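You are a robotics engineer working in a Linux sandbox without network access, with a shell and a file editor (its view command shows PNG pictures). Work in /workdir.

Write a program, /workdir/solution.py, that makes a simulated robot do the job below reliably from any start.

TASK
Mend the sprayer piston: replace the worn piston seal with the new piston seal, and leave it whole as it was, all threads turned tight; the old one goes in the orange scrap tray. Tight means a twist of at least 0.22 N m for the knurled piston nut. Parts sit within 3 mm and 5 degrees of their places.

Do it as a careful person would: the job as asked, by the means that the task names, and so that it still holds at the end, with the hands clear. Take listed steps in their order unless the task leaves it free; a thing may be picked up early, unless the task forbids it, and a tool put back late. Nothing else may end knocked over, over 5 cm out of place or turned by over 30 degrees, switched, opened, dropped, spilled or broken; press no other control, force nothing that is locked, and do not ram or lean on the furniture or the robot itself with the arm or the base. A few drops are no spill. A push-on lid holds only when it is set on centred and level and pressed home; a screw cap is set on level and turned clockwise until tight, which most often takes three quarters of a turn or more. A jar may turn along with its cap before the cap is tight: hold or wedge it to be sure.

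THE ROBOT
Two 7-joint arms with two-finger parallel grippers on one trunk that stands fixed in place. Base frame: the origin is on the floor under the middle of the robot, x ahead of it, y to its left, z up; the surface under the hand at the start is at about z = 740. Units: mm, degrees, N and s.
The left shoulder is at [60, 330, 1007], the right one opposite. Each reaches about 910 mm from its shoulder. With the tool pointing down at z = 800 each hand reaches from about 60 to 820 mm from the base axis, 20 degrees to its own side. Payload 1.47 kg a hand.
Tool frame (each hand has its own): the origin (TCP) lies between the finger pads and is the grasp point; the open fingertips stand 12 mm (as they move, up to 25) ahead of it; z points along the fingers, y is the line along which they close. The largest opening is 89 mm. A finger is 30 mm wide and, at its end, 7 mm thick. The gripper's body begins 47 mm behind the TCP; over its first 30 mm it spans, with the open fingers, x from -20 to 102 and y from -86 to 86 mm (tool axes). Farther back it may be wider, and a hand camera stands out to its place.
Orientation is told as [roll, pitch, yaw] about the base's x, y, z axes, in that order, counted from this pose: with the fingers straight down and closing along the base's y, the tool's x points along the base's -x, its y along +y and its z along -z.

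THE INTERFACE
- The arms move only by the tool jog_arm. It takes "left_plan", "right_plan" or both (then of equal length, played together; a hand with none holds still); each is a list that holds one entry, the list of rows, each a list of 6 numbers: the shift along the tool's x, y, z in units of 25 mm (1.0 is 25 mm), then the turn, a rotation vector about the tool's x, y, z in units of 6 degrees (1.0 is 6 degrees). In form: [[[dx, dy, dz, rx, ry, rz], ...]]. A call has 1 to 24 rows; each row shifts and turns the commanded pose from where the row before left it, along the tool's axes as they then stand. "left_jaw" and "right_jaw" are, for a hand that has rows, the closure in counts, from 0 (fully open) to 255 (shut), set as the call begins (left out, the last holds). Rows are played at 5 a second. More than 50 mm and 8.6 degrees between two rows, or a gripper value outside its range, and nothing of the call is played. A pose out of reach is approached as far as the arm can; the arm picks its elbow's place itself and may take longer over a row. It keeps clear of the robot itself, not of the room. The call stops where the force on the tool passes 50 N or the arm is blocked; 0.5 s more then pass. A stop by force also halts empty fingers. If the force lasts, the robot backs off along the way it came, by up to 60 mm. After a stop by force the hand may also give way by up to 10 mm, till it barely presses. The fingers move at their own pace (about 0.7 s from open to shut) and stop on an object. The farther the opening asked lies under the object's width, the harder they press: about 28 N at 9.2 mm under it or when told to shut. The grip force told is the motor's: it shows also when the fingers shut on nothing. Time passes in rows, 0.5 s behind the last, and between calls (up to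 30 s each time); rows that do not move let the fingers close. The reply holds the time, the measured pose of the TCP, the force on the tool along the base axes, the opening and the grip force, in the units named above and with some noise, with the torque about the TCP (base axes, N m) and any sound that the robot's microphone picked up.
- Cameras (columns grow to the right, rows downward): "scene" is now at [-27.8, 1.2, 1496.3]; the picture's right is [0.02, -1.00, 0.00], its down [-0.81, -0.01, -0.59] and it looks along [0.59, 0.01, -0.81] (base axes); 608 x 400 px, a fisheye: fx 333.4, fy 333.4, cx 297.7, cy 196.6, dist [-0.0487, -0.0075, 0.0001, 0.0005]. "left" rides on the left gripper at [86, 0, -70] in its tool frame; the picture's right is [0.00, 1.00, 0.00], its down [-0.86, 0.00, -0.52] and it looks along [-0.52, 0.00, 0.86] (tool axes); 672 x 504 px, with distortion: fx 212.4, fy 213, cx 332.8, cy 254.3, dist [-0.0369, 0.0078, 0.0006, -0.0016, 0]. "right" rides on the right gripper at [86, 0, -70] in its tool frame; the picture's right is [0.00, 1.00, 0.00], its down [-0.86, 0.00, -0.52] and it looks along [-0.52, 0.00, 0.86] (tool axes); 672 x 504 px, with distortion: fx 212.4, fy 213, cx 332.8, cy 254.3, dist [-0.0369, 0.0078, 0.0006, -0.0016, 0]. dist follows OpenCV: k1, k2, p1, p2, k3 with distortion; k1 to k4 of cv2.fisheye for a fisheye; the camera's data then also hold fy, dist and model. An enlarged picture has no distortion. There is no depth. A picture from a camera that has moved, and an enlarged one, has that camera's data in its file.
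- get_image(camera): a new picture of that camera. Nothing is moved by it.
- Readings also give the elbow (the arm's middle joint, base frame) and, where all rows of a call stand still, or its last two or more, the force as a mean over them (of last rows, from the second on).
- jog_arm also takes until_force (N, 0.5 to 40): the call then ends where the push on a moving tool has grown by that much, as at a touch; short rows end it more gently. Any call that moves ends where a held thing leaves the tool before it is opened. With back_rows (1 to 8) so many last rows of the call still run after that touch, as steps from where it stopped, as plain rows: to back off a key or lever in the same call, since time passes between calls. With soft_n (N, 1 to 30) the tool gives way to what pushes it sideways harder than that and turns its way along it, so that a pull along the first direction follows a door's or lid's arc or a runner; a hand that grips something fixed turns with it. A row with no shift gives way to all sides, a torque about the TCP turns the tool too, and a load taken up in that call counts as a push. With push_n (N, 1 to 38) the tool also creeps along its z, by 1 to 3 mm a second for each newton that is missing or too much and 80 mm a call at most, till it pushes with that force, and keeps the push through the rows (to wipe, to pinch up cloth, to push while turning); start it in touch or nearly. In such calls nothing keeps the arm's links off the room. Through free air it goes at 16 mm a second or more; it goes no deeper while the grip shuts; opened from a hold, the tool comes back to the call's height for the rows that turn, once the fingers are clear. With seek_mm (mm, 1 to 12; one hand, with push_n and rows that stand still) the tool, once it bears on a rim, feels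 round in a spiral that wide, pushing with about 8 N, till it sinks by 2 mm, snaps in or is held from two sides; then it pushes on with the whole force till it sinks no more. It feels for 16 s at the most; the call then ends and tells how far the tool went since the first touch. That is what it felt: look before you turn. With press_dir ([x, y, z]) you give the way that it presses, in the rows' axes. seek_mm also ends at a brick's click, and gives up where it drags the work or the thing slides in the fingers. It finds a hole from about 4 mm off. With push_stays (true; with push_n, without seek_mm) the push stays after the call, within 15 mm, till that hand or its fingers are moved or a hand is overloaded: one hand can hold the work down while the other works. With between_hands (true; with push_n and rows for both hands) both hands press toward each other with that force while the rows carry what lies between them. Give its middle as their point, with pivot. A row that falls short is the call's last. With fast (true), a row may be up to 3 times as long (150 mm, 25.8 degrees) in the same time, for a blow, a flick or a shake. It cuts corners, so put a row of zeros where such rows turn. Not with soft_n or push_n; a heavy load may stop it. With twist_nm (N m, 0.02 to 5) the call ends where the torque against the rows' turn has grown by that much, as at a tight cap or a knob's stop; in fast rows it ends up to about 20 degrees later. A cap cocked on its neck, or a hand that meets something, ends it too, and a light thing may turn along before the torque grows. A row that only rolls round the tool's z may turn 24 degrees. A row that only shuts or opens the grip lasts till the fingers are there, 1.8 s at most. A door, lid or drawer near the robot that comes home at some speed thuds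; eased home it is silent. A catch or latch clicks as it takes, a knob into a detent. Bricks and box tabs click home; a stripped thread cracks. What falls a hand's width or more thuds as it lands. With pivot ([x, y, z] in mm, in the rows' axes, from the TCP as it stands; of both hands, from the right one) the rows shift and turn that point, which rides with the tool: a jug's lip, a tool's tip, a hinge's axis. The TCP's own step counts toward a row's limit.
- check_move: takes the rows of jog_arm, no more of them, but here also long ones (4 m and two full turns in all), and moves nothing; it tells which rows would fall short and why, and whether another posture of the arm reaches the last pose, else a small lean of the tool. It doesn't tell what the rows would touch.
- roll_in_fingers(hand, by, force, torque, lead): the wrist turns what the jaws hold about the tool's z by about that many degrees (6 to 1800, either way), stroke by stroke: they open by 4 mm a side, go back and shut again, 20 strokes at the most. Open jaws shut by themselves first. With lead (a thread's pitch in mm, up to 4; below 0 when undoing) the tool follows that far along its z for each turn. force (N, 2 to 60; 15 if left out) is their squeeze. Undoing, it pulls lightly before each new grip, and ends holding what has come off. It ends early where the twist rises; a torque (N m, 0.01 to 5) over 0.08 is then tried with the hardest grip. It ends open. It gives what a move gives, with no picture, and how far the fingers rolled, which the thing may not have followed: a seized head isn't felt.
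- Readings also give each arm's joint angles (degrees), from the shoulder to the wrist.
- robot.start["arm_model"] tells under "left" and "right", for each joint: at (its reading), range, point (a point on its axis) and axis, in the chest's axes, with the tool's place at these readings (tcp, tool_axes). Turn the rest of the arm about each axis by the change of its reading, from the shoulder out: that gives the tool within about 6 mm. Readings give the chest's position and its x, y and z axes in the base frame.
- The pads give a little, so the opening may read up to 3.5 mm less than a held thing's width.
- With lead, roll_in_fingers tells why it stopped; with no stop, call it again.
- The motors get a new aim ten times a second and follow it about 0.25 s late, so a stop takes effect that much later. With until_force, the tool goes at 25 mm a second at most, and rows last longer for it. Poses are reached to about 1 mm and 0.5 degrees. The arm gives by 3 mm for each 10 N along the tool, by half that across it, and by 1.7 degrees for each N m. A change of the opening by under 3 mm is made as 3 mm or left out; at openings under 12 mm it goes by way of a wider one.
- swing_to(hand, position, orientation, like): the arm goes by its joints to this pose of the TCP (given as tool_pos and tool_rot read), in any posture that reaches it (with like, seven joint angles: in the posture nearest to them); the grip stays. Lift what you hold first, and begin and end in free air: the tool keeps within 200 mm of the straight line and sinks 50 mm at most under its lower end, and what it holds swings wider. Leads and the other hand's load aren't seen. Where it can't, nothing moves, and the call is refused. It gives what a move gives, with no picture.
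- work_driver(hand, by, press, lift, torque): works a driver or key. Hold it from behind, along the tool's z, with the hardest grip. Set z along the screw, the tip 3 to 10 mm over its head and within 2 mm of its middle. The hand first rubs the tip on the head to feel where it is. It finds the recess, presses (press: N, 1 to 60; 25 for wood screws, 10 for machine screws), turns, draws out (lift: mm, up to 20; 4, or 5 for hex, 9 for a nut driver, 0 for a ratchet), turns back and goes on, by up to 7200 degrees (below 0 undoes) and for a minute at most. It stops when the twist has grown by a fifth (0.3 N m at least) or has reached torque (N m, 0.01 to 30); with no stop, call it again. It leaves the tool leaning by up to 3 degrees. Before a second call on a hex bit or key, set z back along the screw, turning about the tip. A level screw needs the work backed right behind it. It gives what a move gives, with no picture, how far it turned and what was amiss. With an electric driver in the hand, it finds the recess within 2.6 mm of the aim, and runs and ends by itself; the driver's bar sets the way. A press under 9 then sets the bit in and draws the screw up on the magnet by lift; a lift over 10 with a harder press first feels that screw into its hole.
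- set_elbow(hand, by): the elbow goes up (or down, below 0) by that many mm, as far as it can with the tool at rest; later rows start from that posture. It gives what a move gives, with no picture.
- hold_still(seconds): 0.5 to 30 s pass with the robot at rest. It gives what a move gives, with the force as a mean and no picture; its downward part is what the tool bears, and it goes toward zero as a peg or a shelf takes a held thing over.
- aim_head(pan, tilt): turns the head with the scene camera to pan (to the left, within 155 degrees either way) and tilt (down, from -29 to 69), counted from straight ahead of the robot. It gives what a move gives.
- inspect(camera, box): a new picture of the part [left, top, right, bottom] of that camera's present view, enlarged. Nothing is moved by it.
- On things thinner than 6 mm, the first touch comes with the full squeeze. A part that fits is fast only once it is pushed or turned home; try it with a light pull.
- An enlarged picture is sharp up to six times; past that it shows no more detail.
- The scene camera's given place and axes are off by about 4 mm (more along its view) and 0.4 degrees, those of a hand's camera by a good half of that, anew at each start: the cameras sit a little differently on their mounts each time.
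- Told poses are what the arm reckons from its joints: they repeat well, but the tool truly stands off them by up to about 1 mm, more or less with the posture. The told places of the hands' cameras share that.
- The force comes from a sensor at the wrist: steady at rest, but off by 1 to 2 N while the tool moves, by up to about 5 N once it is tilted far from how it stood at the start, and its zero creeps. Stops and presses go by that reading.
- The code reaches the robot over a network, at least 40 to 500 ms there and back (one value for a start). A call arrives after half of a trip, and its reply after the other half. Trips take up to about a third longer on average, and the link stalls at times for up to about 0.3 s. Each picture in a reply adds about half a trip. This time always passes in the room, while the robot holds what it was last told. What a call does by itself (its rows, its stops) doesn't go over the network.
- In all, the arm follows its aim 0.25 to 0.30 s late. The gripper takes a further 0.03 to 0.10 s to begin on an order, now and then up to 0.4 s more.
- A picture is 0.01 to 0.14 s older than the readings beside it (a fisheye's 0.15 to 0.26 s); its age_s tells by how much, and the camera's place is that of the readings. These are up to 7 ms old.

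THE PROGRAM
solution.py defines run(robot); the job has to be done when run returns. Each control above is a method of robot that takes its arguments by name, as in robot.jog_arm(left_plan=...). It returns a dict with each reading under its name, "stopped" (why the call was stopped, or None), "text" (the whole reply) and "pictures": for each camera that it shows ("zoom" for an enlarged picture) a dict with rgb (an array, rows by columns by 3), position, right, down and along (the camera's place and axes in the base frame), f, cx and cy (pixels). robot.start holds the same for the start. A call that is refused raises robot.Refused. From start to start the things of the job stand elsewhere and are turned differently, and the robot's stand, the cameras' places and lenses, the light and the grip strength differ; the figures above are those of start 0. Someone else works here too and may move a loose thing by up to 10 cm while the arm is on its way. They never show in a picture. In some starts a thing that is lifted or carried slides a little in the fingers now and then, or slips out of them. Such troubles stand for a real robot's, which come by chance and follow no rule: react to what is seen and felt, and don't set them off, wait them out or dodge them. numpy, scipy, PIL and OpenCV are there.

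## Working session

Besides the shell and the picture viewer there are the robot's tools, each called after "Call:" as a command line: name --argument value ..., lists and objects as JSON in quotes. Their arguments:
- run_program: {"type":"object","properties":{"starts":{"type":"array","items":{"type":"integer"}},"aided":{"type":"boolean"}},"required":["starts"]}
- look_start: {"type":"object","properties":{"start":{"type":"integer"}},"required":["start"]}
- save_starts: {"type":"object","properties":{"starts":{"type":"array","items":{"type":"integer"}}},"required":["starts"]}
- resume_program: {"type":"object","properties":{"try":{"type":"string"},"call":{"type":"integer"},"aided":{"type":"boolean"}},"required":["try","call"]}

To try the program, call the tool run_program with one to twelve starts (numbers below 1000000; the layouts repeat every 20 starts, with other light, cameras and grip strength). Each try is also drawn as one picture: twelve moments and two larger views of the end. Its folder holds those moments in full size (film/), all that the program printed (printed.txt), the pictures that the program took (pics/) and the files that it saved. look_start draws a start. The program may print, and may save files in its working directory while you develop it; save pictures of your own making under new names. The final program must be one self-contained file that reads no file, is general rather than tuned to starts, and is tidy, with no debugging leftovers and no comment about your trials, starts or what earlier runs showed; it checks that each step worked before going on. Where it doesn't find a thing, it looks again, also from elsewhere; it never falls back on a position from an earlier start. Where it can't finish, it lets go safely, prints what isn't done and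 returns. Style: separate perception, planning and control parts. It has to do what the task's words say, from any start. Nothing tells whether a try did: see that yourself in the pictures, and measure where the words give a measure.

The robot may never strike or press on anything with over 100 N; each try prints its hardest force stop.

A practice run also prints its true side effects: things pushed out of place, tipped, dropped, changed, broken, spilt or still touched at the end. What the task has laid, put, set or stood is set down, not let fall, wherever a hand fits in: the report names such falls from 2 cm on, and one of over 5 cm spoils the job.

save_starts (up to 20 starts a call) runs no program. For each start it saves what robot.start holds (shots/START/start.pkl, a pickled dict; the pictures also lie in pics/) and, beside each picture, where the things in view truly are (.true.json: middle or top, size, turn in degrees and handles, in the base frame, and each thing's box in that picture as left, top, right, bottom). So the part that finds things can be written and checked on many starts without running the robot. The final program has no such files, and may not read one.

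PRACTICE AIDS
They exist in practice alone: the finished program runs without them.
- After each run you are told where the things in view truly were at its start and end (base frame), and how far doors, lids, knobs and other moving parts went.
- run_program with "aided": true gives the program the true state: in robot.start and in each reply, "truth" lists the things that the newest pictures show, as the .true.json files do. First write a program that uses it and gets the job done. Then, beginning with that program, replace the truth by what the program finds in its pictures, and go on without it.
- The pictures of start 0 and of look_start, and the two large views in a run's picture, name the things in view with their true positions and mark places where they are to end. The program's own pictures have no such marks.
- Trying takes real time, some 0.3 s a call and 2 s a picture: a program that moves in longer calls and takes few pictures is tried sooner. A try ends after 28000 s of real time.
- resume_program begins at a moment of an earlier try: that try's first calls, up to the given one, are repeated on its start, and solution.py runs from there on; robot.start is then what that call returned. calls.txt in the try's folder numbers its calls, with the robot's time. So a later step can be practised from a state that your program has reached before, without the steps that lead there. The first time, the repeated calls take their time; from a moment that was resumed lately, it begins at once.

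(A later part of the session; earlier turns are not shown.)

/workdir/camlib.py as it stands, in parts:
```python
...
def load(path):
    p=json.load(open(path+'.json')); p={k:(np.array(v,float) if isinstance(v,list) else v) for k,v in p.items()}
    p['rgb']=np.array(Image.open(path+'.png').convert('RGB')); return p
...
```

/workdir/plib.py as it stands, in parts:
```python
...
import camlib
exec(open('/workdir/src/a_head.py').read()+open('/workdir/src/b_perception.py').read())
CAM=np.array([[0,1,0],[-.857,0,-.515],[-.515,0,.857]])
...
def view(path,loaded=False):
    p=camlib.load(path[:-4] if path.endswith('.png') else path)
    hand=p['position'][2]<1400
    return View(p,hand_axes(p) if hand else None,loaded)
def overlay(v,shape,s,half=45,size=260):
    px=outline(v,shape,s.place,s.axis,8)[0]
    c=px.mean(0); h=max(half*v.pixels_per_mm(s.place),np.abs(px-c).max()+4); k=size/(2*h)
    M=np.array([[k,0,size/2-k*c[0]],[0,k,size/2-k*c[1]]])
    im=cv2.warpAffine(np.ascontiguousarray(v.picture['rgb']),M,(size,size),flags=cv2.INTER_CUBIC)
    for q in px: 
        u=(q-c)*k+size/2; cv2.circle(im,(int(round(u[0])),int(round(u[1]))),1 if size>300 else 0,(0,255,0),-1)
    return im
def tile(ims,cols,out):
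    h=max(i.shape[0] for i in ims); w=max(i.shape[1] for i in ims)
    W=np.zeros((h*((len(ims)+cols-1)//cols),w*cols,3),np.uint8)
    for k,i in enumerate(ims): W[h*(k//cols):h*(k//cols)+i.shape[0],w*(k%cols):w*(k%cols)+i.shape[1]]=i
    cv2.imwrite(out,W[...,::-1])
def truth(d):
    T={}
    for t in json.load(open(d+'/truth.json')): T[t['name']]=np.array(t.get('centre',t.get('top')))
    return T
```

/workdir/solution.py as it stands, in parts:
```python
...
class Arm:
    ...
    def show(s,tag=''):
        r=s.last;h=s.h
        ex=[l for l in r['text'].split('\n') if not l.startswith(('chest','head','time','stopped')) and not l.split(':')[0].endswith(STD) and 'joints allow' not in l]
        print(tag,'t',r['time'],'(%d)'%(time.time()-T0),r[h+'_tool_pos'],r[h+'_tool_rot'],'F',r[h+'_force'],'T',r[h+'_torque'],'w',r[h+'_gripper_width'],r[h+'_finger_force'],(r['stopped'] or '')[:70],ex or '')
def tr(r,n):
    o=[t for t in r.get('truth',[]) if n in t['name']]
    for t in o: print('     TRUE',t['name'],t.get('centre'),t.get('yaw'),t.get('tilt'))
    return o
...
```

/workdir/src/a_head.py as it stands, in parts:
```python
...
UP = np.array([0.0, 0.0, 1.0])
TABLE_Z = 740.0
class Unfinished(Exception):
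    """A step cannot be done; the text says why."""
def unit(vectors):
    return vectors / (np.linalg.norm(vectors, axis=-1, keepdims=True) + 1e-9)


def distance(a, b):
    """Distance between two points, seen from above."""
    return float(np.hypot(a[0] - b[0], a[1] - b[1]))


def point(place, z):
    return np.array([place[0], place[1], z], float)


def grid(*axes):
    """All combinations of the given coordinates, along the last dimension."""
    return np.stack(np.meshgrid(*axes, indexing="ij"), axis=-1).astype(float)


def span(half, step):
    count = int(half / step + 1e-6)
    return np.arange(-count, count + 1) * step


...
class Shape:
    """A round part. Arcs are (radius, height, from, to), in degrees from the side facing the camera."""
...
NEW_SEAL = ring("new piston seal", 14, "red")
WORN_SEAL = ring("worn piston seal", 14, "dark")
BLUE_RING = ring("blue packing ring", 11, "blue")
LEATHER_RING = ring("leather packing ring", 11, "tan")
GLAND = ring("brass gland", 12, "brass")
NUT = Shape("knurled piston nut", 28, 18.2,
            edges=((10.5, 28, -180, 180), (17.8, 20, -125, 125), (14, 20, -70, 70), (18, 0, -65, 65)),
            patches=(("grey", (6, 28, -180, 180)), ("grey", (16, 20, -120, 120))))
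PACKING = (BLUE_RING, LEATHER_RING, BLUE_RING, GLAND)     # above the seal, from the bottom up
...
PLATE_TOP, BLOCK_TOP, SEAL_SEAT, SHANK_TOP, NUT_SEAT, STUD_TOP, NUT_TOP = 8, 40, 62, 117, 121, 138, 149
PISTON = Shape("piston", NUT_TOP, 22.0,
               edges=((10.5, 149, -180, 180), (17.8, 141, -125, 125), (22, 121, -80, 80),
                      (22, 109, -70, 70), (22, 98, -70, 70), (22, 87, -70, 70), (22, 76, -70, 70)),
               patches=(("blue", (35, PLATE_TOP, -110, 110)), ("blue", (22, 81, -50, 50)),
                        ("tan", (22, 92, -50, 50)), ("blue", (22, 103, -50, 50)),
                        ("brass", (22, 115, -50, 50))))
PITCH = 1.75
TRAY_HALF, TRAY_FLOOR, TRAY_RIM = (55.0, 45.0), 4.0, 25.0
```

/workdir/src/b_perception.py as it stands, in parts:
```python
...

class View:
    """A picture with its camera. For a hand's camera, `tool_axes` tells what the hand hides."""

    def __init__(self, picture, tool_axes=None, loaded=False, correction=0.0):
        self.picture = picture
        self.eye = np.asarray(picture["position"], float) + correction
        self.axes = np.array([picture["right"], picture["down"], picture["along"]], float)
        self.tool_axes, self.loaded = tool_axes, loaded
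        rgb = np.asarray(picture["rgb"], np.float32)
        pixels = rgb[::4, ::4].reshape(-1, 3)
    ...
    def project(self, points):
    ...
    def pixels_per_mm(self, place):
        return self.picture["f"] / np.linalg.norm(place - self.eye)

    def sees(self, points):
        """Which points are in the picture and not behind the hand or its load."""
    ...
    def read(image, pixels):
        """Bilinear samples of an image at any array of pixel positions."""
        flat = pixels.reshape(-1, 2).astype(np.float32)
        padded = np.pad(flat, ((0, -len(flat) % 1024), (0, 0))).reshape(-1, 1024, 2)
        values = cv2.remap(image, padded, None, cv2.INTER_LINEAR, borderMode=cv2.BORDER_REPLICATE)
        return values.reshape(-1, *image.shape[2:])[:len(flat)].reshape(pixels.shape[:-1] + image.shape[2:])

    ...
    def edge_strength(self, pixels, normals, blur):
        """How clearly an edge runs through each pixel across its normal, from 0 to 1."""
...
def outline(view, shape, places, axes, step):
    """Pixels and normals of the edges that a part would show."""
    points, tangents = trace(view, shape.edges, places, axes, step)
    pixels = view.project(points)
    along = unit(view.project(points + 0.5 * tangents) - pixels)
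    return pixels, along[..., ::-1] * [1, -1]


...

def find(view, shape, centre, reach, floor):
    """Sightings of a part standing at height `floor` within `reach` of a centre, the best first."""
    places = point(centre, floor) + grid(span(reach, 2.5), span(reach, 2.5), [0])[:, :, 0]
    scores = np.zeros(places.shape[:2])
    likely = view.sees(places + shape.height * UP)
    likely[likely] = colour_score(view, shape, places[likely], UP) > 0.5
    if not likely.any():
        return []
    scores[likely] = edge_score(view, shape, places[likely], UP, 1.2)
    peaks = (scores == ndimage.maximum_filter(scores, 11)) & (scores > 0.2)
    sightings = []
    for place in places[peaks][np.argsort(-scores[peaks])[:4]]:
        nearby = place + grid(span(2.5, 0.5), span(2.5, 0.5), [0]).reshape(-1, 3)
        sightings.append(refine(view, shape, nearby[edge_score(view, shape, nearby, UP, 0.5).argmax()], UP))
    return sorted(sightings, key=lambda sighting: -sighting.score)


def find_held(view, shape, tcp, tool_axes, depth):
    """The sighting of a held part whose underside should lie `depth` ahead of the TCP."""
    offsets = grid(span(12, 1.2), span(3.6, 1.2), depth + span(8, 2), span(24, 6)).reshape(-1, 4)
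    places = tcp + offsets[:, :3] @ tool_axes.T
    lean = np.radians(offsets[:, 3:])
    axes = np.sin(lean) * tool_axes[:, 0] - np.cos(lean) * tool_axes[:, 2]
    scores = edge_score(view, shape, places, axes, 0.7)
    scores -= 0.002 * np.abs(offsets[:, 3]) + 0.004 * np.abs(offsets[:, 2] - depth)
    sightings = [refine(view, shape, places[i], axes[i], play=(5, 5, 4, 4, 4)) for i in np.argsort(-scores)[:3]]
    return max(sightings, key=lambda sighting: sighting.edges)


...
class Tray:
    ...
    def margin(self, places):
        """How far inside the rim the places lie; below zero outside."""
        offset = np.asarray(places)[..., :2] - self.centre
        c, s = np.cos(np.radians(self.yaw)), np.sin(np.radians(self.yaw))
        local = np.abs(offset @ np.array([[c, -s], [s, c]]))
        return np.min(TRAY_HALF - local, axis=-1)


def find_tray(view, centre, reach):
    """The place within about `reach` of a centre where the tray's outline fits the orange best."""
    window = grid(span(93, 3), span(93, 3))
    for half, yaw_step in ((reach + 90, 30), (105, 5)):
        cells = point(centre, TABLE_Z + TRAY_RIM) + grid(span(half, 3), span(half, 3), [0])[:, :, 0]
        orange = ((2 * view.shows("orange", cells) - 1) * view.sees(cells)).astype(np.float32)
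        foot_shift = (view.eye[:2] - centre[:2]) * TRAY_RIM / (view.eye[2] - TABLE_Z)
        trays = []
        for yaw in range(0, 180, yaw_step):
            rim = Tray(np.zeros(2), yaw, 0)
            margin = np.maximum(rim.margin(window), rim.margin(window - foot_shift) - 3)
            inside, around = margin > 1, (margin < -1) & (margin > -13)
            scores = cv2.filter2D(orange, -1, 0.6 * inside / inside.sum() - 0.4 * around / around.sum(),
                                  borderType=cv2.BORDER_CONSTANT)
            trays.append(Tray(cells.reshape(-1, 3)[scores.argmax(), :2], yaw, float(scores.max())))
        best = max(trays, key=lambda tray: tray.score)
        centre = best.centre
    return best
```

View /workdir/v/a.png

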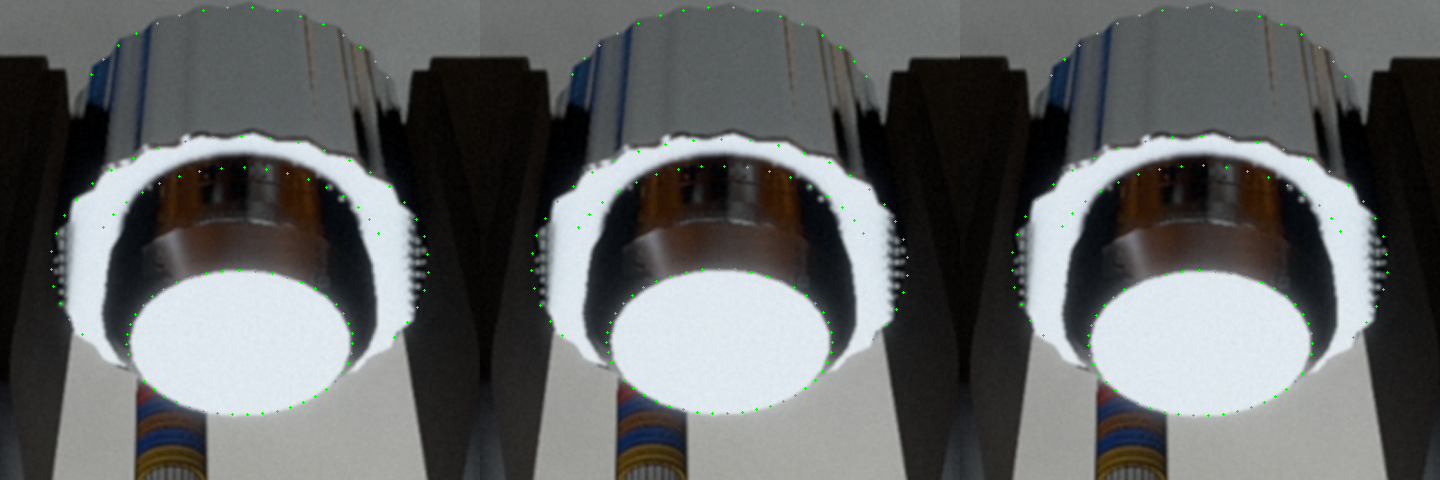

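```bash
cd /workdir && cat > t4.py <<'EOF'
from plib import *
from scipy.optimize import minimize
B={'0':(-1.6,-1.6,-1.3),'13':(-5.9,2.2,3.6),'15':(-1.3,.6,3.1)}
V=[(s,view(f'runs/007_start{s}/pics/{n}_zoom')) for s,n in [('0','052'),('13','052'),('13','203'),('15','052')]]
def mk(p):
    rc,rk,zk,rb,zb,r0=p
    return Shape('',28,18,((rc,28,-180,180),(rk,zk,-125,125),(r0,0,-65,65),(rb,zb,-100,100)),NUT.patches)
def cost(p,blur,show=False):
    sh=mk(p); t=0
    for s,v in V:
        tcp=v.eye+v.tool_axes@[-86,0,70]
        G=grid(span(1,.125),[0],span(1,.25)).reshape(-1,3)
        pl=tcp+(np.array(B[s])+[0,0,27.5]+G)@v.tool_axes.T
        px,nn=outline(v,sh,pl,-v.tool_axes[:,2],6); v.edge_strength(px[:1],nn[:1],blur)
        xx,xy,yy=np.moveaxis(v.read(v.cache[blur],px),-1,0); u,w=nn[...,0],nn[...,1]
        sc=np.sqrt(np.maximum(u*u*xx+2*u*w*xy+w*w*yy,0)).mean(-1)-0.002*(G**2).sum(1)
        t-=sc.max()
        if show: print(s,G[sc.argmax()],sc.max())
    return t
p=np.array([10.7,18.9,19,14,17.5,19])
for blur in (3.,1.5):
    p=minimize(cost,p,args=(blur,),method='Nelder-Mead',options=dict(maxfev=300,initial_simplex=np.vstack([p,p+np.eye(6)*.4]))).x
    print(p.round(2)); cost(p,blur,True)
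sh=mk(p); ims=[]
for s,v in V:
    tcp=v.eye+v.tool_axes@[-86,0,70]
    r=find_held(v,sh,tcp+v.tool_axes@B[s],v.tool_axes,27.5)
    print('%s %s e%.2f'%(((r.place-tcp)@v.tool_axes-[0,0,27.5]-B[s]).round(1),np.degrees(r.axis@v.tool_axes)[:2].round(1),r.edges))
    ims.append(overlay(v,sh,r,26,400))
tile(ims[:3],3,'v/a.png')
EOF
python3 t4.py
```

```text
[10.66 18.99 19.27 12.78 15.11 20.07]
0 [-0.75  0.    0.  ] 0.26845498658117933
13 [ 0.125  0.    -0.25 ] 0.3500374983921353
13 [-0.25  0.   -0.5 ] 0.33448675621933316
15 [-0.5   0.    0.25] 0.3488557906733322
[10.61 19.03 19.4  12.74 15.09 20.05]
0 [-0.625  0.     0.   ] 0.20594488740798575
13 [ 0.375  0.    -0.5  ] 0.2635082436878892
13 [ 0.    0.   -0.75] 0.24744749096744928
15 [-0.25  0.    0.  ] 0.2617498451458572
[-1.   0.1  0.2] [ 0.2 -0.3] e0.95
[ 0.2  0.1 -0.5] [ 0.3 -0.5] e0.97
[ 0.1  0.1 -0.9] [ 0.1 -0.6] e0.95
[-0.4  0.2  0.3] [-0.1 -0.4] e0.95
```

View /workdir/v/a.png

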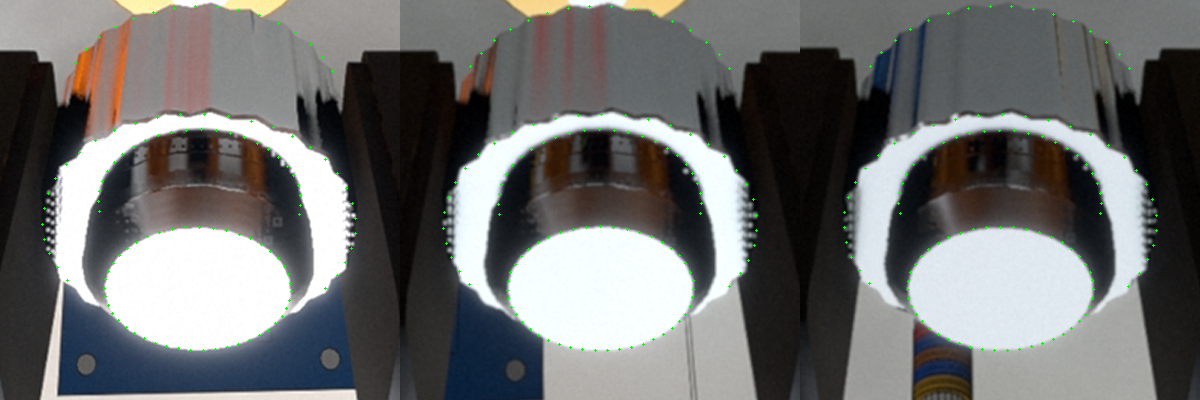

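```bash
cd /workdir && python3 - <<'EOF'
s=open('src/a_head.py').read()
s=s.replace("edges=((10.5, 28, -180, 180), (17.8, 20, -125, 125), (14, 20, -70, 70), (18, 0, -65, 65)),","edges=((10.6, 28, -180, 180), (19, 19.4, -125, 125), (13, 15.3, -70, 70), (20, 0, -65, 65)),")
s=s.replace("edges=((10.5, 149, -180, 180), (17.8, 141, -125, 125),","edges=((10.6, 149, -180, 180), (19, 140.4, -125, 125),")
open('src/a_head.py','w').write(s)
s=open('src/b_perception.py').read()
s+='''
class TableMap:
    """The table as one picture shows it: where it is bare, and how high things may stand on it."""
    CELL = 4.0

    def __init__(self, view, centre, reach):
        self.cells = point(centre, TABLE_Z) + grid(span(reach, self.CELL), span(reach, self.CELL), [0])[:, :, 0]
        self.view = view
        self.seen = view.sees(self.cells)
        self.bare = self.bare_cells()

    def bare_cells(self):
        """The largest smooth, grey patch."""
        view = self.view
        smooth = cv2.GaussianBlur(view.tone, (0, 0), max(0.8, 1.2 * view.pixels_per_mm(self.cells.mean(axis=(0, 1)))))
        fine = self.cells[0, 0] + grid(*[np.arange(2 * len(self.cells)) * self.CELL / 2 - 1] * 2, [0])[:, :, 0]
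        tone = view.read(smooth, view.project(fine))
        kernel = np.ones((3, 3), np.uint8)
        rough = (cv2.dilate(tone, kernel) - cv2.erode(tone, kernel)).max(axis=-1)
        plain = (rough < 0.05) & (np.ptp(tone, axis=-1) < 0.09 * tone.max(axis=-1))
        plain = plain.reshape(len(self.cells), 2, -1, 2).all(axis=(1, 3)) & self.seen
        return plain

'''
open('src/b_perception.py','w').write(s)
EOF
cat > t5.py <<'EOF'
from plib import *
for d in ['runs/007_start0','runs/007_start13']:
    S=np.array([490,70]) if d.endswith('t0') else np.array([540,120])
    for p in sorted(glob.glob(d+'/pics/1*_left.png')):
        v=view(p); tcp=v.eye+v.tool_axes@[-86,0,70]; o=[p[9:-9],tcp.round()]; t0=time.time()
        for sh in (NUT,GLAND,BLUE_RING,LEATHER_RING,NEW_SEAL,WORN_SEAL):
            L=find(v,sh,tcp,150,744 if sh is WORN_SEAL else 740)
            o.append(sh.name[:4]+' '+' '.join('(%.0f,%.0f %.2f %.2f)'%(*(s.place[:2]-S),s.edges,s.colour) for s in L[:2] if s.score>.25))
        print(*o,'%.1f'%(time.time()-t0))
ims=[]
for d in sorted(glob.glob('runs/009_*')+glob.glob('runs/010_*'))[::2]:
    T=truth(d); v=view(d+'/pics/005_scene')
    m=TableMap(v,T['knurled piston nut'],420)
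    im=(np.clip(v.read(v.rgb,v.project(m.cells))*120,0,255)).astype(np.uint8); im2=im.copy(); im2[m.bare]=(0,160,0)
    ims.append(cv2.resize(im2[::-1,::-1],None,fx=1.4,fy=1.4))
tile(ims,5,'v/a.png')
EOF
python3 t5.py
```

```text
start0/pics/124 [496. -98. 827.] knur (0,-172 0.57 0.50) bras  blue  leat (2,-173 0.52 0.57) (-30,-199 0.28 1.00) new   worn (6,-172 0.80 0.85) 2.5
start0/pics/127 [328.  34. 831.] knur  bras  blue  leat  new  (-161,-39 0.84 1.00) worn (-288,-42 0.31 0.88) 1.1
start0/pics/141 [400. 320. 832.] knur  bras (-88,143 0.88 1.00) blue (-89,248 0.86 1.00) (-172,144 0.77 1.00) leat  new   worn  2.6
start0/pics/155 [480. 321. 829.] knur (-8,144 0.65 0.96) bras (-92,144 0.87 1.00) blue  leat (-9,248 0.84 1.00) new   worn (-9,144 0.39 0.68) 2.9
start0/pics/169 [320. 222. 831.] knur  bras  blue (-168,148 0.84 1.00) leat  new   worn  1.7
start0/pics/183 [400. 221. 831.] knur  bras (-88,148 0.93 1.00) blue  leat  new   worn  1.5
start0/pics/197 [481. 220. 831.] knur (-47,142 0.61 1.00) bras  blue  leat  new   worn (-46,144 0.40 0.63) 1.2
start13/pics/125 [603. -62. 917.] knur (62,-181 0.64 0.50) bras  blue  leat (68,-180 0.79 0.46) (63,-137 0.32 1.00) new   worn (66,-181 0.78 0.90) 2.8
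start13/pics/127 [412.  68. 915.] knur  bras  blue  leat  new  (-125,-50 0.90 1.00) worn  1.6
start13/pics/141 [450. 370. 831.] knur (-112,386 0.45 0.56) bras (-86,152 0.88 1.00) blue (-85,252 0.86 1.00) (-166,150 0.73 1.00) leat  new   worn  3.1
start13/pics/155 [530. 369. 832.] knur (-7,152 0.63 0.94) bras (-87,153 0.79 1.00) blue  leat (-7,253 0.83 1.00) new   worn  2.6
start13/pics/169 [372. 272. 831.] knur  bras  blue (-166,151 0.86 1.00) leat  new   worn  1.5
start13/pics/183 [450. 268. 832.] knur  bras (-86,153 0.93 1.00) blue  leat  new   worn  1.1
start13/pics/197 [530. 270. 831.] knur (-7,152 0.78 1.00) bras  blue  leat  new   worn  1.3
```

View /workdir/v/a.png

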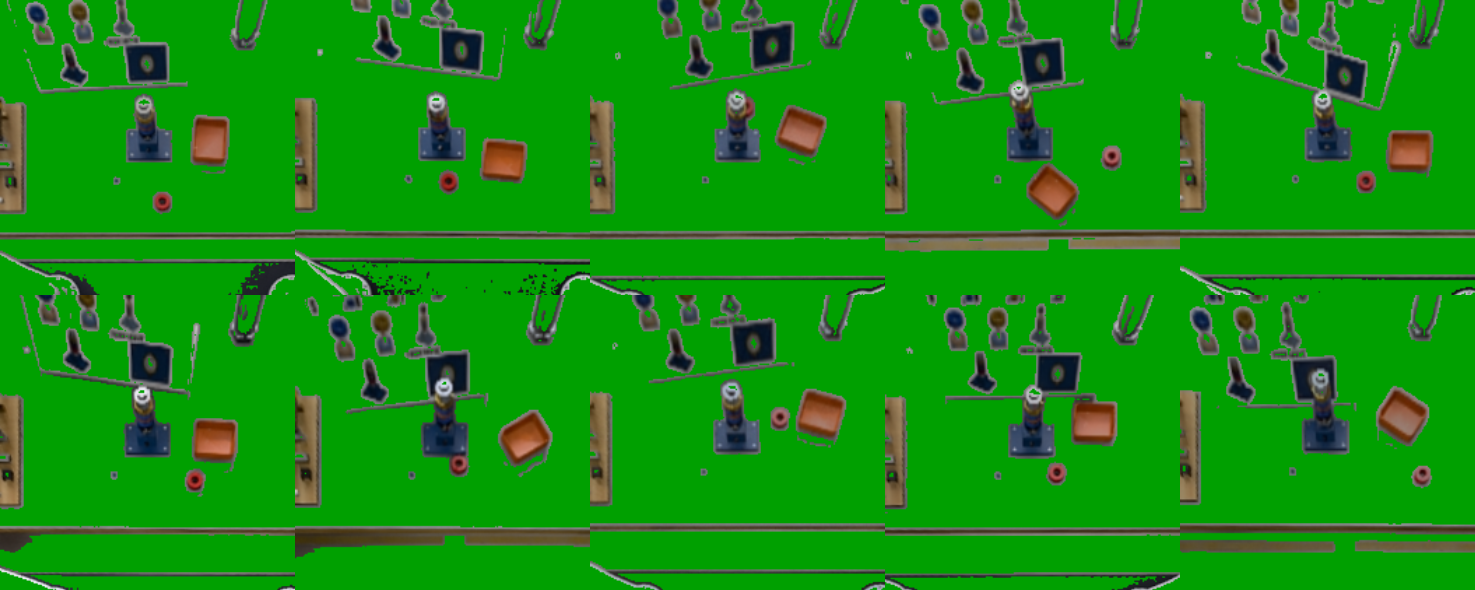

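```bash
cd /workdir && python3 - <<'EOF'
s=open('src/b_perception.py').read()
i=s.index('class TableMap')
s=s[:i]+'''def plain_cells(view, centre, reach):
    """Cells of the table around a centre, which of them are in view, and which are smooth and grey."""
    cells = centre + grid(span(reach, CELL), span(reach, CELL), [0])[:, :, 0]
    tone = view.read(cv2.GaussianBlur(view.tone, (0, 0), 1.2 * view.pixels_per_mm(centre)), view.project(cells))
    kernel = np.ones((3, 3), np.uint8)
    rough = (cv2.dilate(tone, kernel) - cv2.erode(tone, kernel)).max(axis=-1)
    plain = (rough < 0.055) & (np.ptp(tone, axis=-1) < 0.1 * tone.max(axis=-1))
    return cells, view.sees(cells), plain


def table_room(view, foot):
    """Cells around the piston's foot, and how far the bare table reaches around each of them."""
    cells, seen, plain = plain_cells(view, foot, 400)
    blots, count = ndimage.label(~plain)
    specks = ndimage.sum(~plain, blots, np.arange(count + 1)) * CELL ** 2 < 150
    room = ndimage.distance_transform_edt(np.pad(seen & (plain | specks[blots]), 1))[1:-1, 1:-1] * CELL
    patches = ndimage.label(room > 10)[0]
    beside = patches[(np.linalg.norm(cells - foot, axis=-1) < 160) & (cells[..., 0] < foot[0])]
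    return cells, room * np.isin(patches, beside[beside > 0])


def is_bare(view, place):
    """Whether nothing lies on the table at a place."""
    cells, seen, plain = plain_cells(view, place, 40)
    return np.mean(seen & ~plain) < 0.08

'''
s=s.replace('''class View:
''','''CELL = 2.5


class View:
''').replace('''}


CELL''','''}
CELL''')
s=s.replace('''def find(view, shape, centre, reach, floor):
    """Sightings of a part standing at height `floor` within `reach` of a centre, the best first."""
    places = point(centre, floor) + grid(span(reach, 2.5), span(reach, 2.5), [0])[:, :, 0]''','''def find(view, shape, centre, reach):
    """Clear sightings of a part standing level with a centre and within `reach` of it, the best first."""
    places = centre + grid(span(reach, CELL), span(reach, CELL), [0])[:, :, 0]''')
s=s.replace('''    return sorted(sightings, key=lambda sighting: -sighting.score)''','''    clear = [sighting for sighting in sightings if sighting.edges > 0.5 and sighting.colour > 0.65]
    return sorted(clear, key=lambda sighting: -sighting.score)''')
s=s.replace("grid(span(12, 1.2), span(3.6, 1.2), depth + span(8, 2), span(24, 6))","grid(span(14.4, 1.2), span(4.8, 1.2), depth + span(10, 2), span(24, 8))")
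s=s.replace("edges=","edges=")
s=s.replace('''    """The place within about `reach` of a centre where the tray's outline fits the orange best."""
    window = grid(span(93, 3), span(93, 3))''','''    """The tray, if its outline fits something orange within about `reach` of a place on the table."""
    window, floor = grid(span(93, 3), span(93, 3)), centre[2]''')
s=s.replace("point(centre, TABLE_Z + TRAY_RIM)","point(centre, floor + TRAY_RIM)").replace("(view.eye[2] - TABLE_Z)","(view.eye[2] - floor)")
s=s.replace('''        centre = best.centre
    return best
''','''        centre = best.centre
    return best if best.score > 0.6 else None
''')
open('src/b_perception.py','w').write(s)
EOF
cat > src/c_planning.py <<'EOF'

# ---------------------------------------------------------------------------------------------
# Planning
# ---------------------------------------------------------------------------------------------

SIGN = {"left": 1, "right": -1}
SHOULDER = {"left": np.array([60.0, 330.0]), "right": np.array([60.0, -330.0])}
NEAREST, FARTHEST = 235.0, 695.0     # reach from the shoulder with the fingers pointing down
STROKE = 270.0                       # the wrist's turn between two grips; a whole number of knurls
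TIP_AHEAD = 24.0                     # from the TCP to the tips of fingers that hold a part


def in_reach(side, place):
    return NEAREST <= distance(SHOULDER[side], place) <= FARTHEST


def nearer_side(place):
    return min(SIGN, key=lambda side: distance(SHOULDER[side], place))


def bearing(side, place):
    offset = np.asarray(place[:2]) - SHOULDER[side]
    return float(np.degrees(np.arctan2(offset[1], offset[0])))


def easy_yaw(side, place):
    """The yaw that keeps the wrist off its limit and the hand's camera on the robot's side."""
    return bearing(side, place) + 70 * SIGN[side]


def stroke_ends(side, place):
    """The lowest and the highest yaw of the wrist's stroke over a place."""
    middle = bearing(side, place) + 180 * SIGN[side]
    return middle - STROKE / 2, middle + STROKE / 2


def tool_axes(yaw):
    """The axes of a tool that points straight down."""
    return Rotation.from_euler("z", yaw, degrees=True).as_matrix() @ np.diag([-1.0, 1.0, -1.0])


def grip_depth(shape):
    """From the TCP down to a held part's underside. Seals are held high, or the palm meets the rod."""
    return TIP_AHEAD + (7.6 if shape in (NEW_SEAL, WORN_SEAL) else 3.0)


def piston_posts(foot):
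    """The piston and its stand as upright posts: (x, y, radius, top)."""
    return [(*foot[:2], radius, foot[2] + top) for radius, top in ((72, PLATE_TOP), (35, BLOCK_TOP), (22, NUT_TOP))]


def tray_posts(tray, floor):
    cells = tray.centre + grid(span(75, 5), span(75, 5)).reshape(-1, 2)
    return [(*cell, 2.0, floor + TRAY_RIM) for cell in cells[np.abs(tray.margin(cells) + 1) < 3]]


def clearance(tcp, yaw, opening, posts):
    """The least gap between the hand and the posts."""
    half = opening / 2
    # Boxes of the hand: least and greatest x, half width, and height of the underside over the TCP.
    boxes = np.array([(-15, 15, half + 9, -24), (-15, 15, half + 16, -10), (-18, 18, half + 28, 6),
                      (-20, 20, half + 42, 22), (-20, 105, 50, 47), (-45, 110, 50, 70)])[:, None]
    posts = np.array(posts)
    local = (posts[:, :2] - tcp[:2]) @ tool_axes(yaw)[:2, :2]
    out_x = np.maximum(np.maximum(boxes[..., 0] - local[:, 0], local[:, 0] - boxes[..., 1]), 0)
    out_y = np.maximum(np.abs(local[:, 1]) - boxes[..., 2], 0)
    over = tcp[2] + boxes[..., 3] - posts[:, 3]
    return float(np.where(over > 4, np.inf, np.hypot(out_x, out_y) - posts[:, 2]).min())


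def grasp_yaw(side, tcp, opening, posts, blocked=()):
    """The yaw nearest to the easy one at which the hand clears the posts."""
    easy = easy_yaw(side, tcp)

    def cost(yaw):
        tried = sum(abs((yaw - other + 90) % 180 - 90) < 30 for other in blocked)
        return 0.06 * abs(yaw - easy) - min(clearance(tcp, yaw, opening, posts), 15) + 15 * tried

    return min(easy + SIGN[side] * np.arange(-40, 251, 5), key=cost)


def parking_place(cells, room, foot, sides, taken):
    """A bare place near the piston that the given arms reach with ease, away from what is taken."""
    def away_from(place):
        return np.linalg.norm(cells[..., :2] - place[:2], axis=-1)

    fit = (room >= 40) & (away_from(foot) >= 135) & (cells[..., 0] <= foot[0] + 20)
    cost = away_from(foot) + 4 * np.maximum(60 - room, 0) + 0.3 * away_from(SHOULDER[sides[0]])
    for side in sides:
        stretch = away_from(SHOULDER[side])
        fit &= (stretch >= NEAREST + 30) & (stretch <= FARTHEST - 15)
        cost += 2 * np.maximum(np.abs(stretch - (NEAREST + FARTHEST) / 2) - 130, 0)
    for place, gap in taken:
        fit &= away_from(place) >= gap
    if not fit.any():
        raise Unfinished("there is no room on the table to set a part down")
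    return cells[fit][cost[fit].argmin()]


def tray_spot(side, tray):
    """The place in the tray for an arm to lay a seal at: its middle, or up to 15 mm nearer if need be."""
    to_shoulder = SHOULDER[side] - tray.centre
    return tray.centre + unit(to_shoulder) * np.clip(np.linalg.norm(to_shoulder) - FARTHEST + 5, 0, 15)

EOF
cat > src/d_control.py <<'EOF'

# ---------------------------------------------------------------------------------------------
# Control
# ---------------------------------------------------------------------------------------------

TRAVEL_Z = TABLE_Z + 190             # a held part passes over the piston at this height of the TCP
EASY_JOINTS = [28.0, -25.0, -18.0, 125.0, -8.0, 75.0, -115.0]
STILL = [0.0] * 6


class Slipped(Exception):
    """The held part has left the fingers."""


class Arm:
    """One arm, with its fingers pointing down. Rows are relative, so it keeps track of its aim."""

    def __init__(self, robot, side):
        self.robot, self.side = robot, side
        self.reading = robot.start
        self.jaw = 0
        self.load = None                 # the shape of the part that it carries
        self.camera_errors = []          # seen less true places of held parts, in the tool's axes
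        camera = robot.start["pictures"][side]
        self.camera_axes = np.array([camera["right"], camera["down"], camera["along"]]) @ self.axes
        self.camera_place = (np.array(camera["position"]) - self.position) @ self.axes
        self.resync()

    def read(self, name):
        return np.array(self.reading[f"{self.side}_{name}"], float)

    @property
    def position(self):
        return self.read("tool_pos")

    @property
    def axes(self):
        return Rotation.from_euler("xyz", self.read("tool_rot"), degrees=True).as_matrix() @ tool_axes(0)

    @property
    def opening(self):
        return float(self.read("gripper_width"))

    @property
    def twist(self):
        return float(self.read("torque")[2])

    def resync(self):
        """Take the measured pose as the aim. The last joint tells which turn the yaw is on."""
        self.aim, self.aim_axes = self.position, self.axes
        rough = bearing(self.side, self.aim) + SIGN[self.side] * (self.read("joint angles")[6] + 180)
        self.yaw = rough + (self.read("tool_rot")[2] - rough + 180) % 360 - 180

    def set_opening(self, opening):
        """Set the opening that the fingers go to as the next move begins."""
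        self.jaw = int(np.clip(round((88.8 - opening) / 0.35), 0, 255))

    def rows_to(self, position, yaw=None, step=45.0, turn=8.0):
        """Rows that take the aim to a pose: first upright, then along a straight line."""
        yaw = self.yaw if yaw is None else yaw
        lean = Rotation.from_matrix(self.aim_axes.T @ tool_axes(self.yaw)).as_rotvec(degrees=True)
        count = int(np.ceil(np.linalg.norm(lean) / 8 - 0.002))
        rows = [[0, 0, 0, *(lean / count / 6)] for _ in range(count)]
        shift, roll = position - self.aim, yaw - self.yaw
        count = max(1, int(np.ceil(max(np.linalg.norm(shift) / step, abs(roll) / turn))))
        for i in range(count):
            rows.append([*(shift @ tool_axes(self.yaw + roll * i / count) / count / 25), 0, 0, -roll / count / 6])
        self.aim, self.yaw, self.aim_axes = np.array(position, float), yaw, tool_axes(yaw)
        return rows

    def play(self, rows, **limits):
        """Play rows and tell whether they ran to their end."""
        for first in range(0, len(rows), 24):
            plan = [[[float(value) for value in row] for row in rows[first:first + 24]]]
            self.reading = self.robot.jog_arm(**{f"{self.side}_plan": plan, f"{self.side}_jaw": self.jaw}, **limits)
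            if self.reading["stopped"]:
                self.resync()
                break
        if self.load and not self.holds(self.load):
            self.load = None
            raise Slipped
        return not self.reading["stopped"]

    def holds(self, shape):
        left = "left the tool" in (self.reading["stopped"] or "")
        return abs(self.opening - 2 * shape.radius + 0.5) < 3.5 and not left

    def move(self, position, yaw=None, rows=()):
        """Go through free air, after any rows that lead up to it."""
        done = self.play([*rows, *self.rows_to(position, yaw)])
        yaw = self.yaw if yaw is None else yaw
        if not done or np.linalg.norm(self.position - position) > 5:
            self.resync()
            if not self.play(self.rows_to(position, yaw, step=20), until_force=15) \
                    or np.linalg.norm(self.position - position) > 5:
                self.resync()
                raise Unfinished(f"the {self.side} hand cannot get to {np.round(position)}")

    def travel(self, place, yaw, height=TRAVEL_Z):
        """Go up, over the piston's top, to above a place."""
        rows = self.rows_to(point(self.aim, TRAVEL_Z)) + [STILL] if self.aim[2] < TRAVEL_Z - 1 else []
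        self.move(point(place, height), yaw, rows)

    def feel(self, position, force=5.0, step=4.0):
        """Go slowly toward a position and tell whether something was touched on the way."""
        return not self.play(self.rows_to(position, step=step), until_force=force)

    def settle(self, position):
        """Take out what the arm is off its aim by."""
        for _ in range(3):
            self.resync()
            if np.linalg.norm(self.aim - position) < 0.4 and np.hypot(*self.read("tool_rot")[:2]) < 0.3:
                break
            self.play(self.rows_to(position) + [STILL])

    def grip(self, shape):
        """Shut the fingers on a part and tell whether they found its width."""
        self.set_opening(2 * shape.radius - 12)
        self.play([STILL] * 4)
        return self.holds(shape)

    def release(self, opening):
        self.load = None
        self.set_opening(opening)
        self.play([STILL] * 3)

    def screw(self, axis, yaw, **limits):
        """Turn what the fingers hold to a yaw, following the thread; the fingers shut first."""
        self.set_opening(2 * NUT.radius - 12)
        height = self.aim[2] + PITCH * (yaw - self.yaw) / 360
        return self.play([STILL] * 3 + self.rows_to(point(self.aim, height), yaw, turn=23), **limits) \
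            if distance(self.aim, axis) < 0.05 else \
            self.play(self.rows_to(point(axis, self.aim[2]))) and self.screw(axis, yaw, **limits)

    def wind_back(self, yaw):
        """Open the fingers a little and roll the wrist to a yaw."""
        self.set_opening(2 * NUT.radius + 15)
        self.play([STILL] * 2 + self.rows_to(self.aim, yaw, turn=23))

    def comes_along(self):
        """Pull lightly on what the fingers hold and tell whether it rises."""
        start, height, force = self.aim, self.position[2], self.read("force")[2]
        self.play(self.rows_to(start + 3 * UP, step=1.5) + [STILL] * 2)
        if self.position[2] - height > 1.8 and self.read("force")[2] - force > -4.5:
            return True
        self.play(self.rows_to(start))
        return False

    def steady_twist(self):
        """The middle one of several readings of the torque about the upright."""
        readings = [self.twist]
        for _ in range(4):
            self.reading = self.robot.hold_still(seconds=0.5)
            readings.append(self.twist)
        return float(np.median(readings))

    def rest(self):
        """Go out of the head camera's sight of the work, in the posture that the job is done in."""
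        place = SHOULDER[self.side] + [250, 0]
        if self.aim[2] < TRAVEL_Z + 100:
            self.travel(self.aim, self.yaw)
            self.move(point(place, TRAVEL_Z + 170), easy_yaw(self.side, place))
            return
        self.reading = self.robot.swing_to(hand=self.side, position=[*map(float, place), TRAVEL_Z + 170],
                                           orientation=[0, 0, easy_yaw(self.side, place)], like=EASY_JOINTS)
        self.resync()

    def view_of(self, picture):
        """A picture of the hand's camera as a view, and the TCP's place in it."""
        axes = np.array([picture["right"], picture["down"], picture["along"]]).T @ self.camera_axes
        correction = -axes @ np.median(self.camera_errors or [np.zeros(3)], axis=0)
        tcp = np.array(picture["position"]) - axes @ self.camera_place
        return View(picture, axes, self.load is not None, correction), tcp

    def look(self):
        return self.view_of(self.robot.get_image(camera=self.side)["pictures"][self.side])[0]

    def look_at_load(self):
        """Where the held part's underside is in the tool's axes, and the sighting of it."""
        view, tcp = self.view_of(self.robot.inspect(camera=self.side, box=[250, 205, 420, 375])["pictures"]["zoom"])
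        sighting = find_held(view, self.load, tcp, view.tool_axes, grip_depth(self.load))
        return (sighting.place - tcp) @ view.tool_axes, sighting

    def note_camera_error(self, true_offset):
        """Learn how the camera sits from a held part whose place in the fingers is known."""
        offset, sighting = self.look_at_load()
        if sighting.edges > 0.6 and sighting.tilt < 2:
            self.camera_errors.append(offset - true_offset + np.median(self.camera_errors or [np.zeros(3)], axis=0))

EOF
cat > src/e_job.py <<'EOF'

# ---------------------------------------------------------------------------------------------
# The job
# ---------------------------------------------------------------------------------------------

TRIES = 6
TIGHT, AIMED_TWIST = 0.22, 0.36
WORK_AREA = np.array([540.0, 0.0, TABLE_Z])


@dataclass(eq=False)
class Part:
    shape: Shape
    seat: float                # the height of its underside on the piston, over the table
    on_rod: bool = True
    place: np.ndarray = None   # where its underside was last known to lie, once off the rod


class Repair:
    def __init__(self, robot):
        self.robot = robot
        self.arms = {side: Arm(robot, side) for side in SIGN}
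        self.active = None     # the arm that is out over the table
        self.fitter = None     # the arm that works on the piston
        self.foot = None       # where the piston's axis meets the table
        self.tray = None
        self.table = None      # cells of the table and the bare room around each
        self.spoilt = []       # places that turned out not to be bare
        self.worn, self.new = Part(WORN_SEAL, SEAL_SEAT), Part(NEW_SEAL, SEAL_SEAT, on_rod=False)
        heights = np.cumsum([SEAL_SEAT + NEW_SEAL.height] + [shape.height for shape in PACKING])
        self.packing = [Part(shape, float(seat)) for shape, seat in zip(PACKING, heights)]
        self.nut = Part(NUT, NUT_SEAT)
        self.parts = [self.worn, self.new, *self.packing, self.nut]

    def steps(self):
        """What is to be done, in order: (words, action, arguments)."""
        return [("find the piston, the new seal and the tray", self.survey, ()),
                ("take the nut off", self.set_aside, (self.nut,)),
                *[(f"take the {part.shape.name} off", self.set_aside, (part,)) for part in self.packing[::-1]],
                ("lay the worn seal in the scrap tray", self.scrap, (self.worn,)),
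                *[(f"put the {part.shape.name} on", self.fit, (part,)) for part in [self.new, *self.packing]],
                ("start the nut on its thread", self.fit, (self.nut,)),
                ("turn the nut tight", self.tighten, ()),
                ("check the finished piston", self.check_piston, ())]

    # --- Looking -------------------------------------------------------------------------------

    def use(self, side):
        """The arm of a side, with the other one out of its way."""
        if self.active and self.active.side != side:
            self.active.rest()
        self.active = self.arms.get(side)
        return self.active

    def head_views(self):
        """Views of the work from the head, with the arms out of the way."""
        self.use(None)
        for pan, tilt in ((0, 52), (22, 50), (-22, 50), (0, 40)):
            self.robot.aim_head(pan=pan, tilt=tilt)
            yield View(self.robot.inspect(camera="scene", box=[145, 95, 455, 325])["pictures"]["zoom"])

    def search_views(self, last_place):
        """Views in which to look for a thing: from over its last place, from the head, from all round."""
        if last_place is not None and self.active and in_reach(self.active.side, last_place):
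            self.active.travel(last_place, easy_yaw(self.active.side, last_place))
            yield self.active.look()
        yield next(self.head_views())
        for offset, turn in (((0, 0), 120), ((-60, 170), 0), ((-60, -170), 0), ((-170, 0), 110)):
            place = self.foot[:2] + offset
            side = self.fitter.side if in_reach(self.fitter.side, place) else nearer_side(place)
            if in_reach(side, place):
                self.use(side).travel(place, easy_yaw(side, place) + SIGN[side] * turn)
                yield self.active.look()
        yield from self.head_views()

    def sight(self, view, part, centre, reach):
        """Where a view shows a loose part on the table or in the tray, or None."""
        others = [other.place for other in self.parts if other is not part and other.place is not None]
        sightings = find(view, part.shape, point(centre, self.foot[2]), reach)
        if self.tray and distance(self.tray.centre, centre) < reach + 60:
            in_tray = find(view, part.shape, point(self.tray.centre, self.foot[2] + TRAY_FLOOR), 45)
            sightings = [s for s in in_tray if self.tray.margin(s.place) > 10] \
                + [s for s in sightings if self.tray.margin(s.place) <= 10]
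        sightings = [s for s in sightings if distance(s.place, self.foot) > 40
                     and all(distance(s.place, other) > 20 for other in others)
                     and any(in_reach(side, s.place) for side in SIGN)]
        return max(sightings, key=lambda s: s.score).place if sightings else None

    def search(self, part):
        for view in self.search_views(part.place):
            place = self.sight(view, part, self.foot, 380)
            if place is not None:
                part.place = place
                return
        raise Unfinished(f"the {part.shape.name} is nowhere to be seen within reach")

    def search_tray(self):
        for view in self.search_views(self.tray and self.tray.centre):
            self.tray = find_tray(view, self.foot, 380)
            if self.tray:
                return
        raise Unfinished("the scrap tray is nowhere to be seen")

    def survey(self):
        for arm in self.arms.values():
            arm.rest()
        for view in self.head_views():
            for sighting in find(view, PISTON, WORK_AREA, 380)[:1]:
                if in_reach(nearer_side(sighting.place), sighting.place) and self.measure_piston(sighting.place):
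                    view.eye += self.foot - sighting.place
                    self.table = table_room(view, self.foot)
                    self.tray = find_tray(view, self.foot, 380)
                    self.new.place = self.sight(view, self.new, self.foot, 380)
                    if self.tray is None:
                        self.search_tray()
                    if self.new.place is None:
                        self.search(self.new)
                    return
            self.use(None)
        raise Unfinished("the piston is nowhere to be seen within reach")

    def measure_piston(self, guess):
        """Find the axis from two opposite looks, in which the camera's error cancels, and feel the top."""
        arm = self.fitter = self.use("left" if in_reach("left", guess) else "right")
        arm.set_opening(60)
        places = []
        for turn in (0, 180):
            arm.travel(places[0] if places else guess, easy_yaw(arm.side, guess) + SIGN[arm.side] * turn,
                       TRAVEL_Z + 15)
            places += [sighting.place for sighting in find(arm.look(), PISTON, guess, 40)[:1]]
        if len(places) < 2:
            return False
        self.foot = np.mean(places, axis=0)
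        top = self.feel_nut_top()
        if top is None or abs(top - NUT_TOP - TABLE_Z) > 12:
            return False
        self.foot[2] = top - NUT_TOP
        return True

    def feel_nut_top(self):
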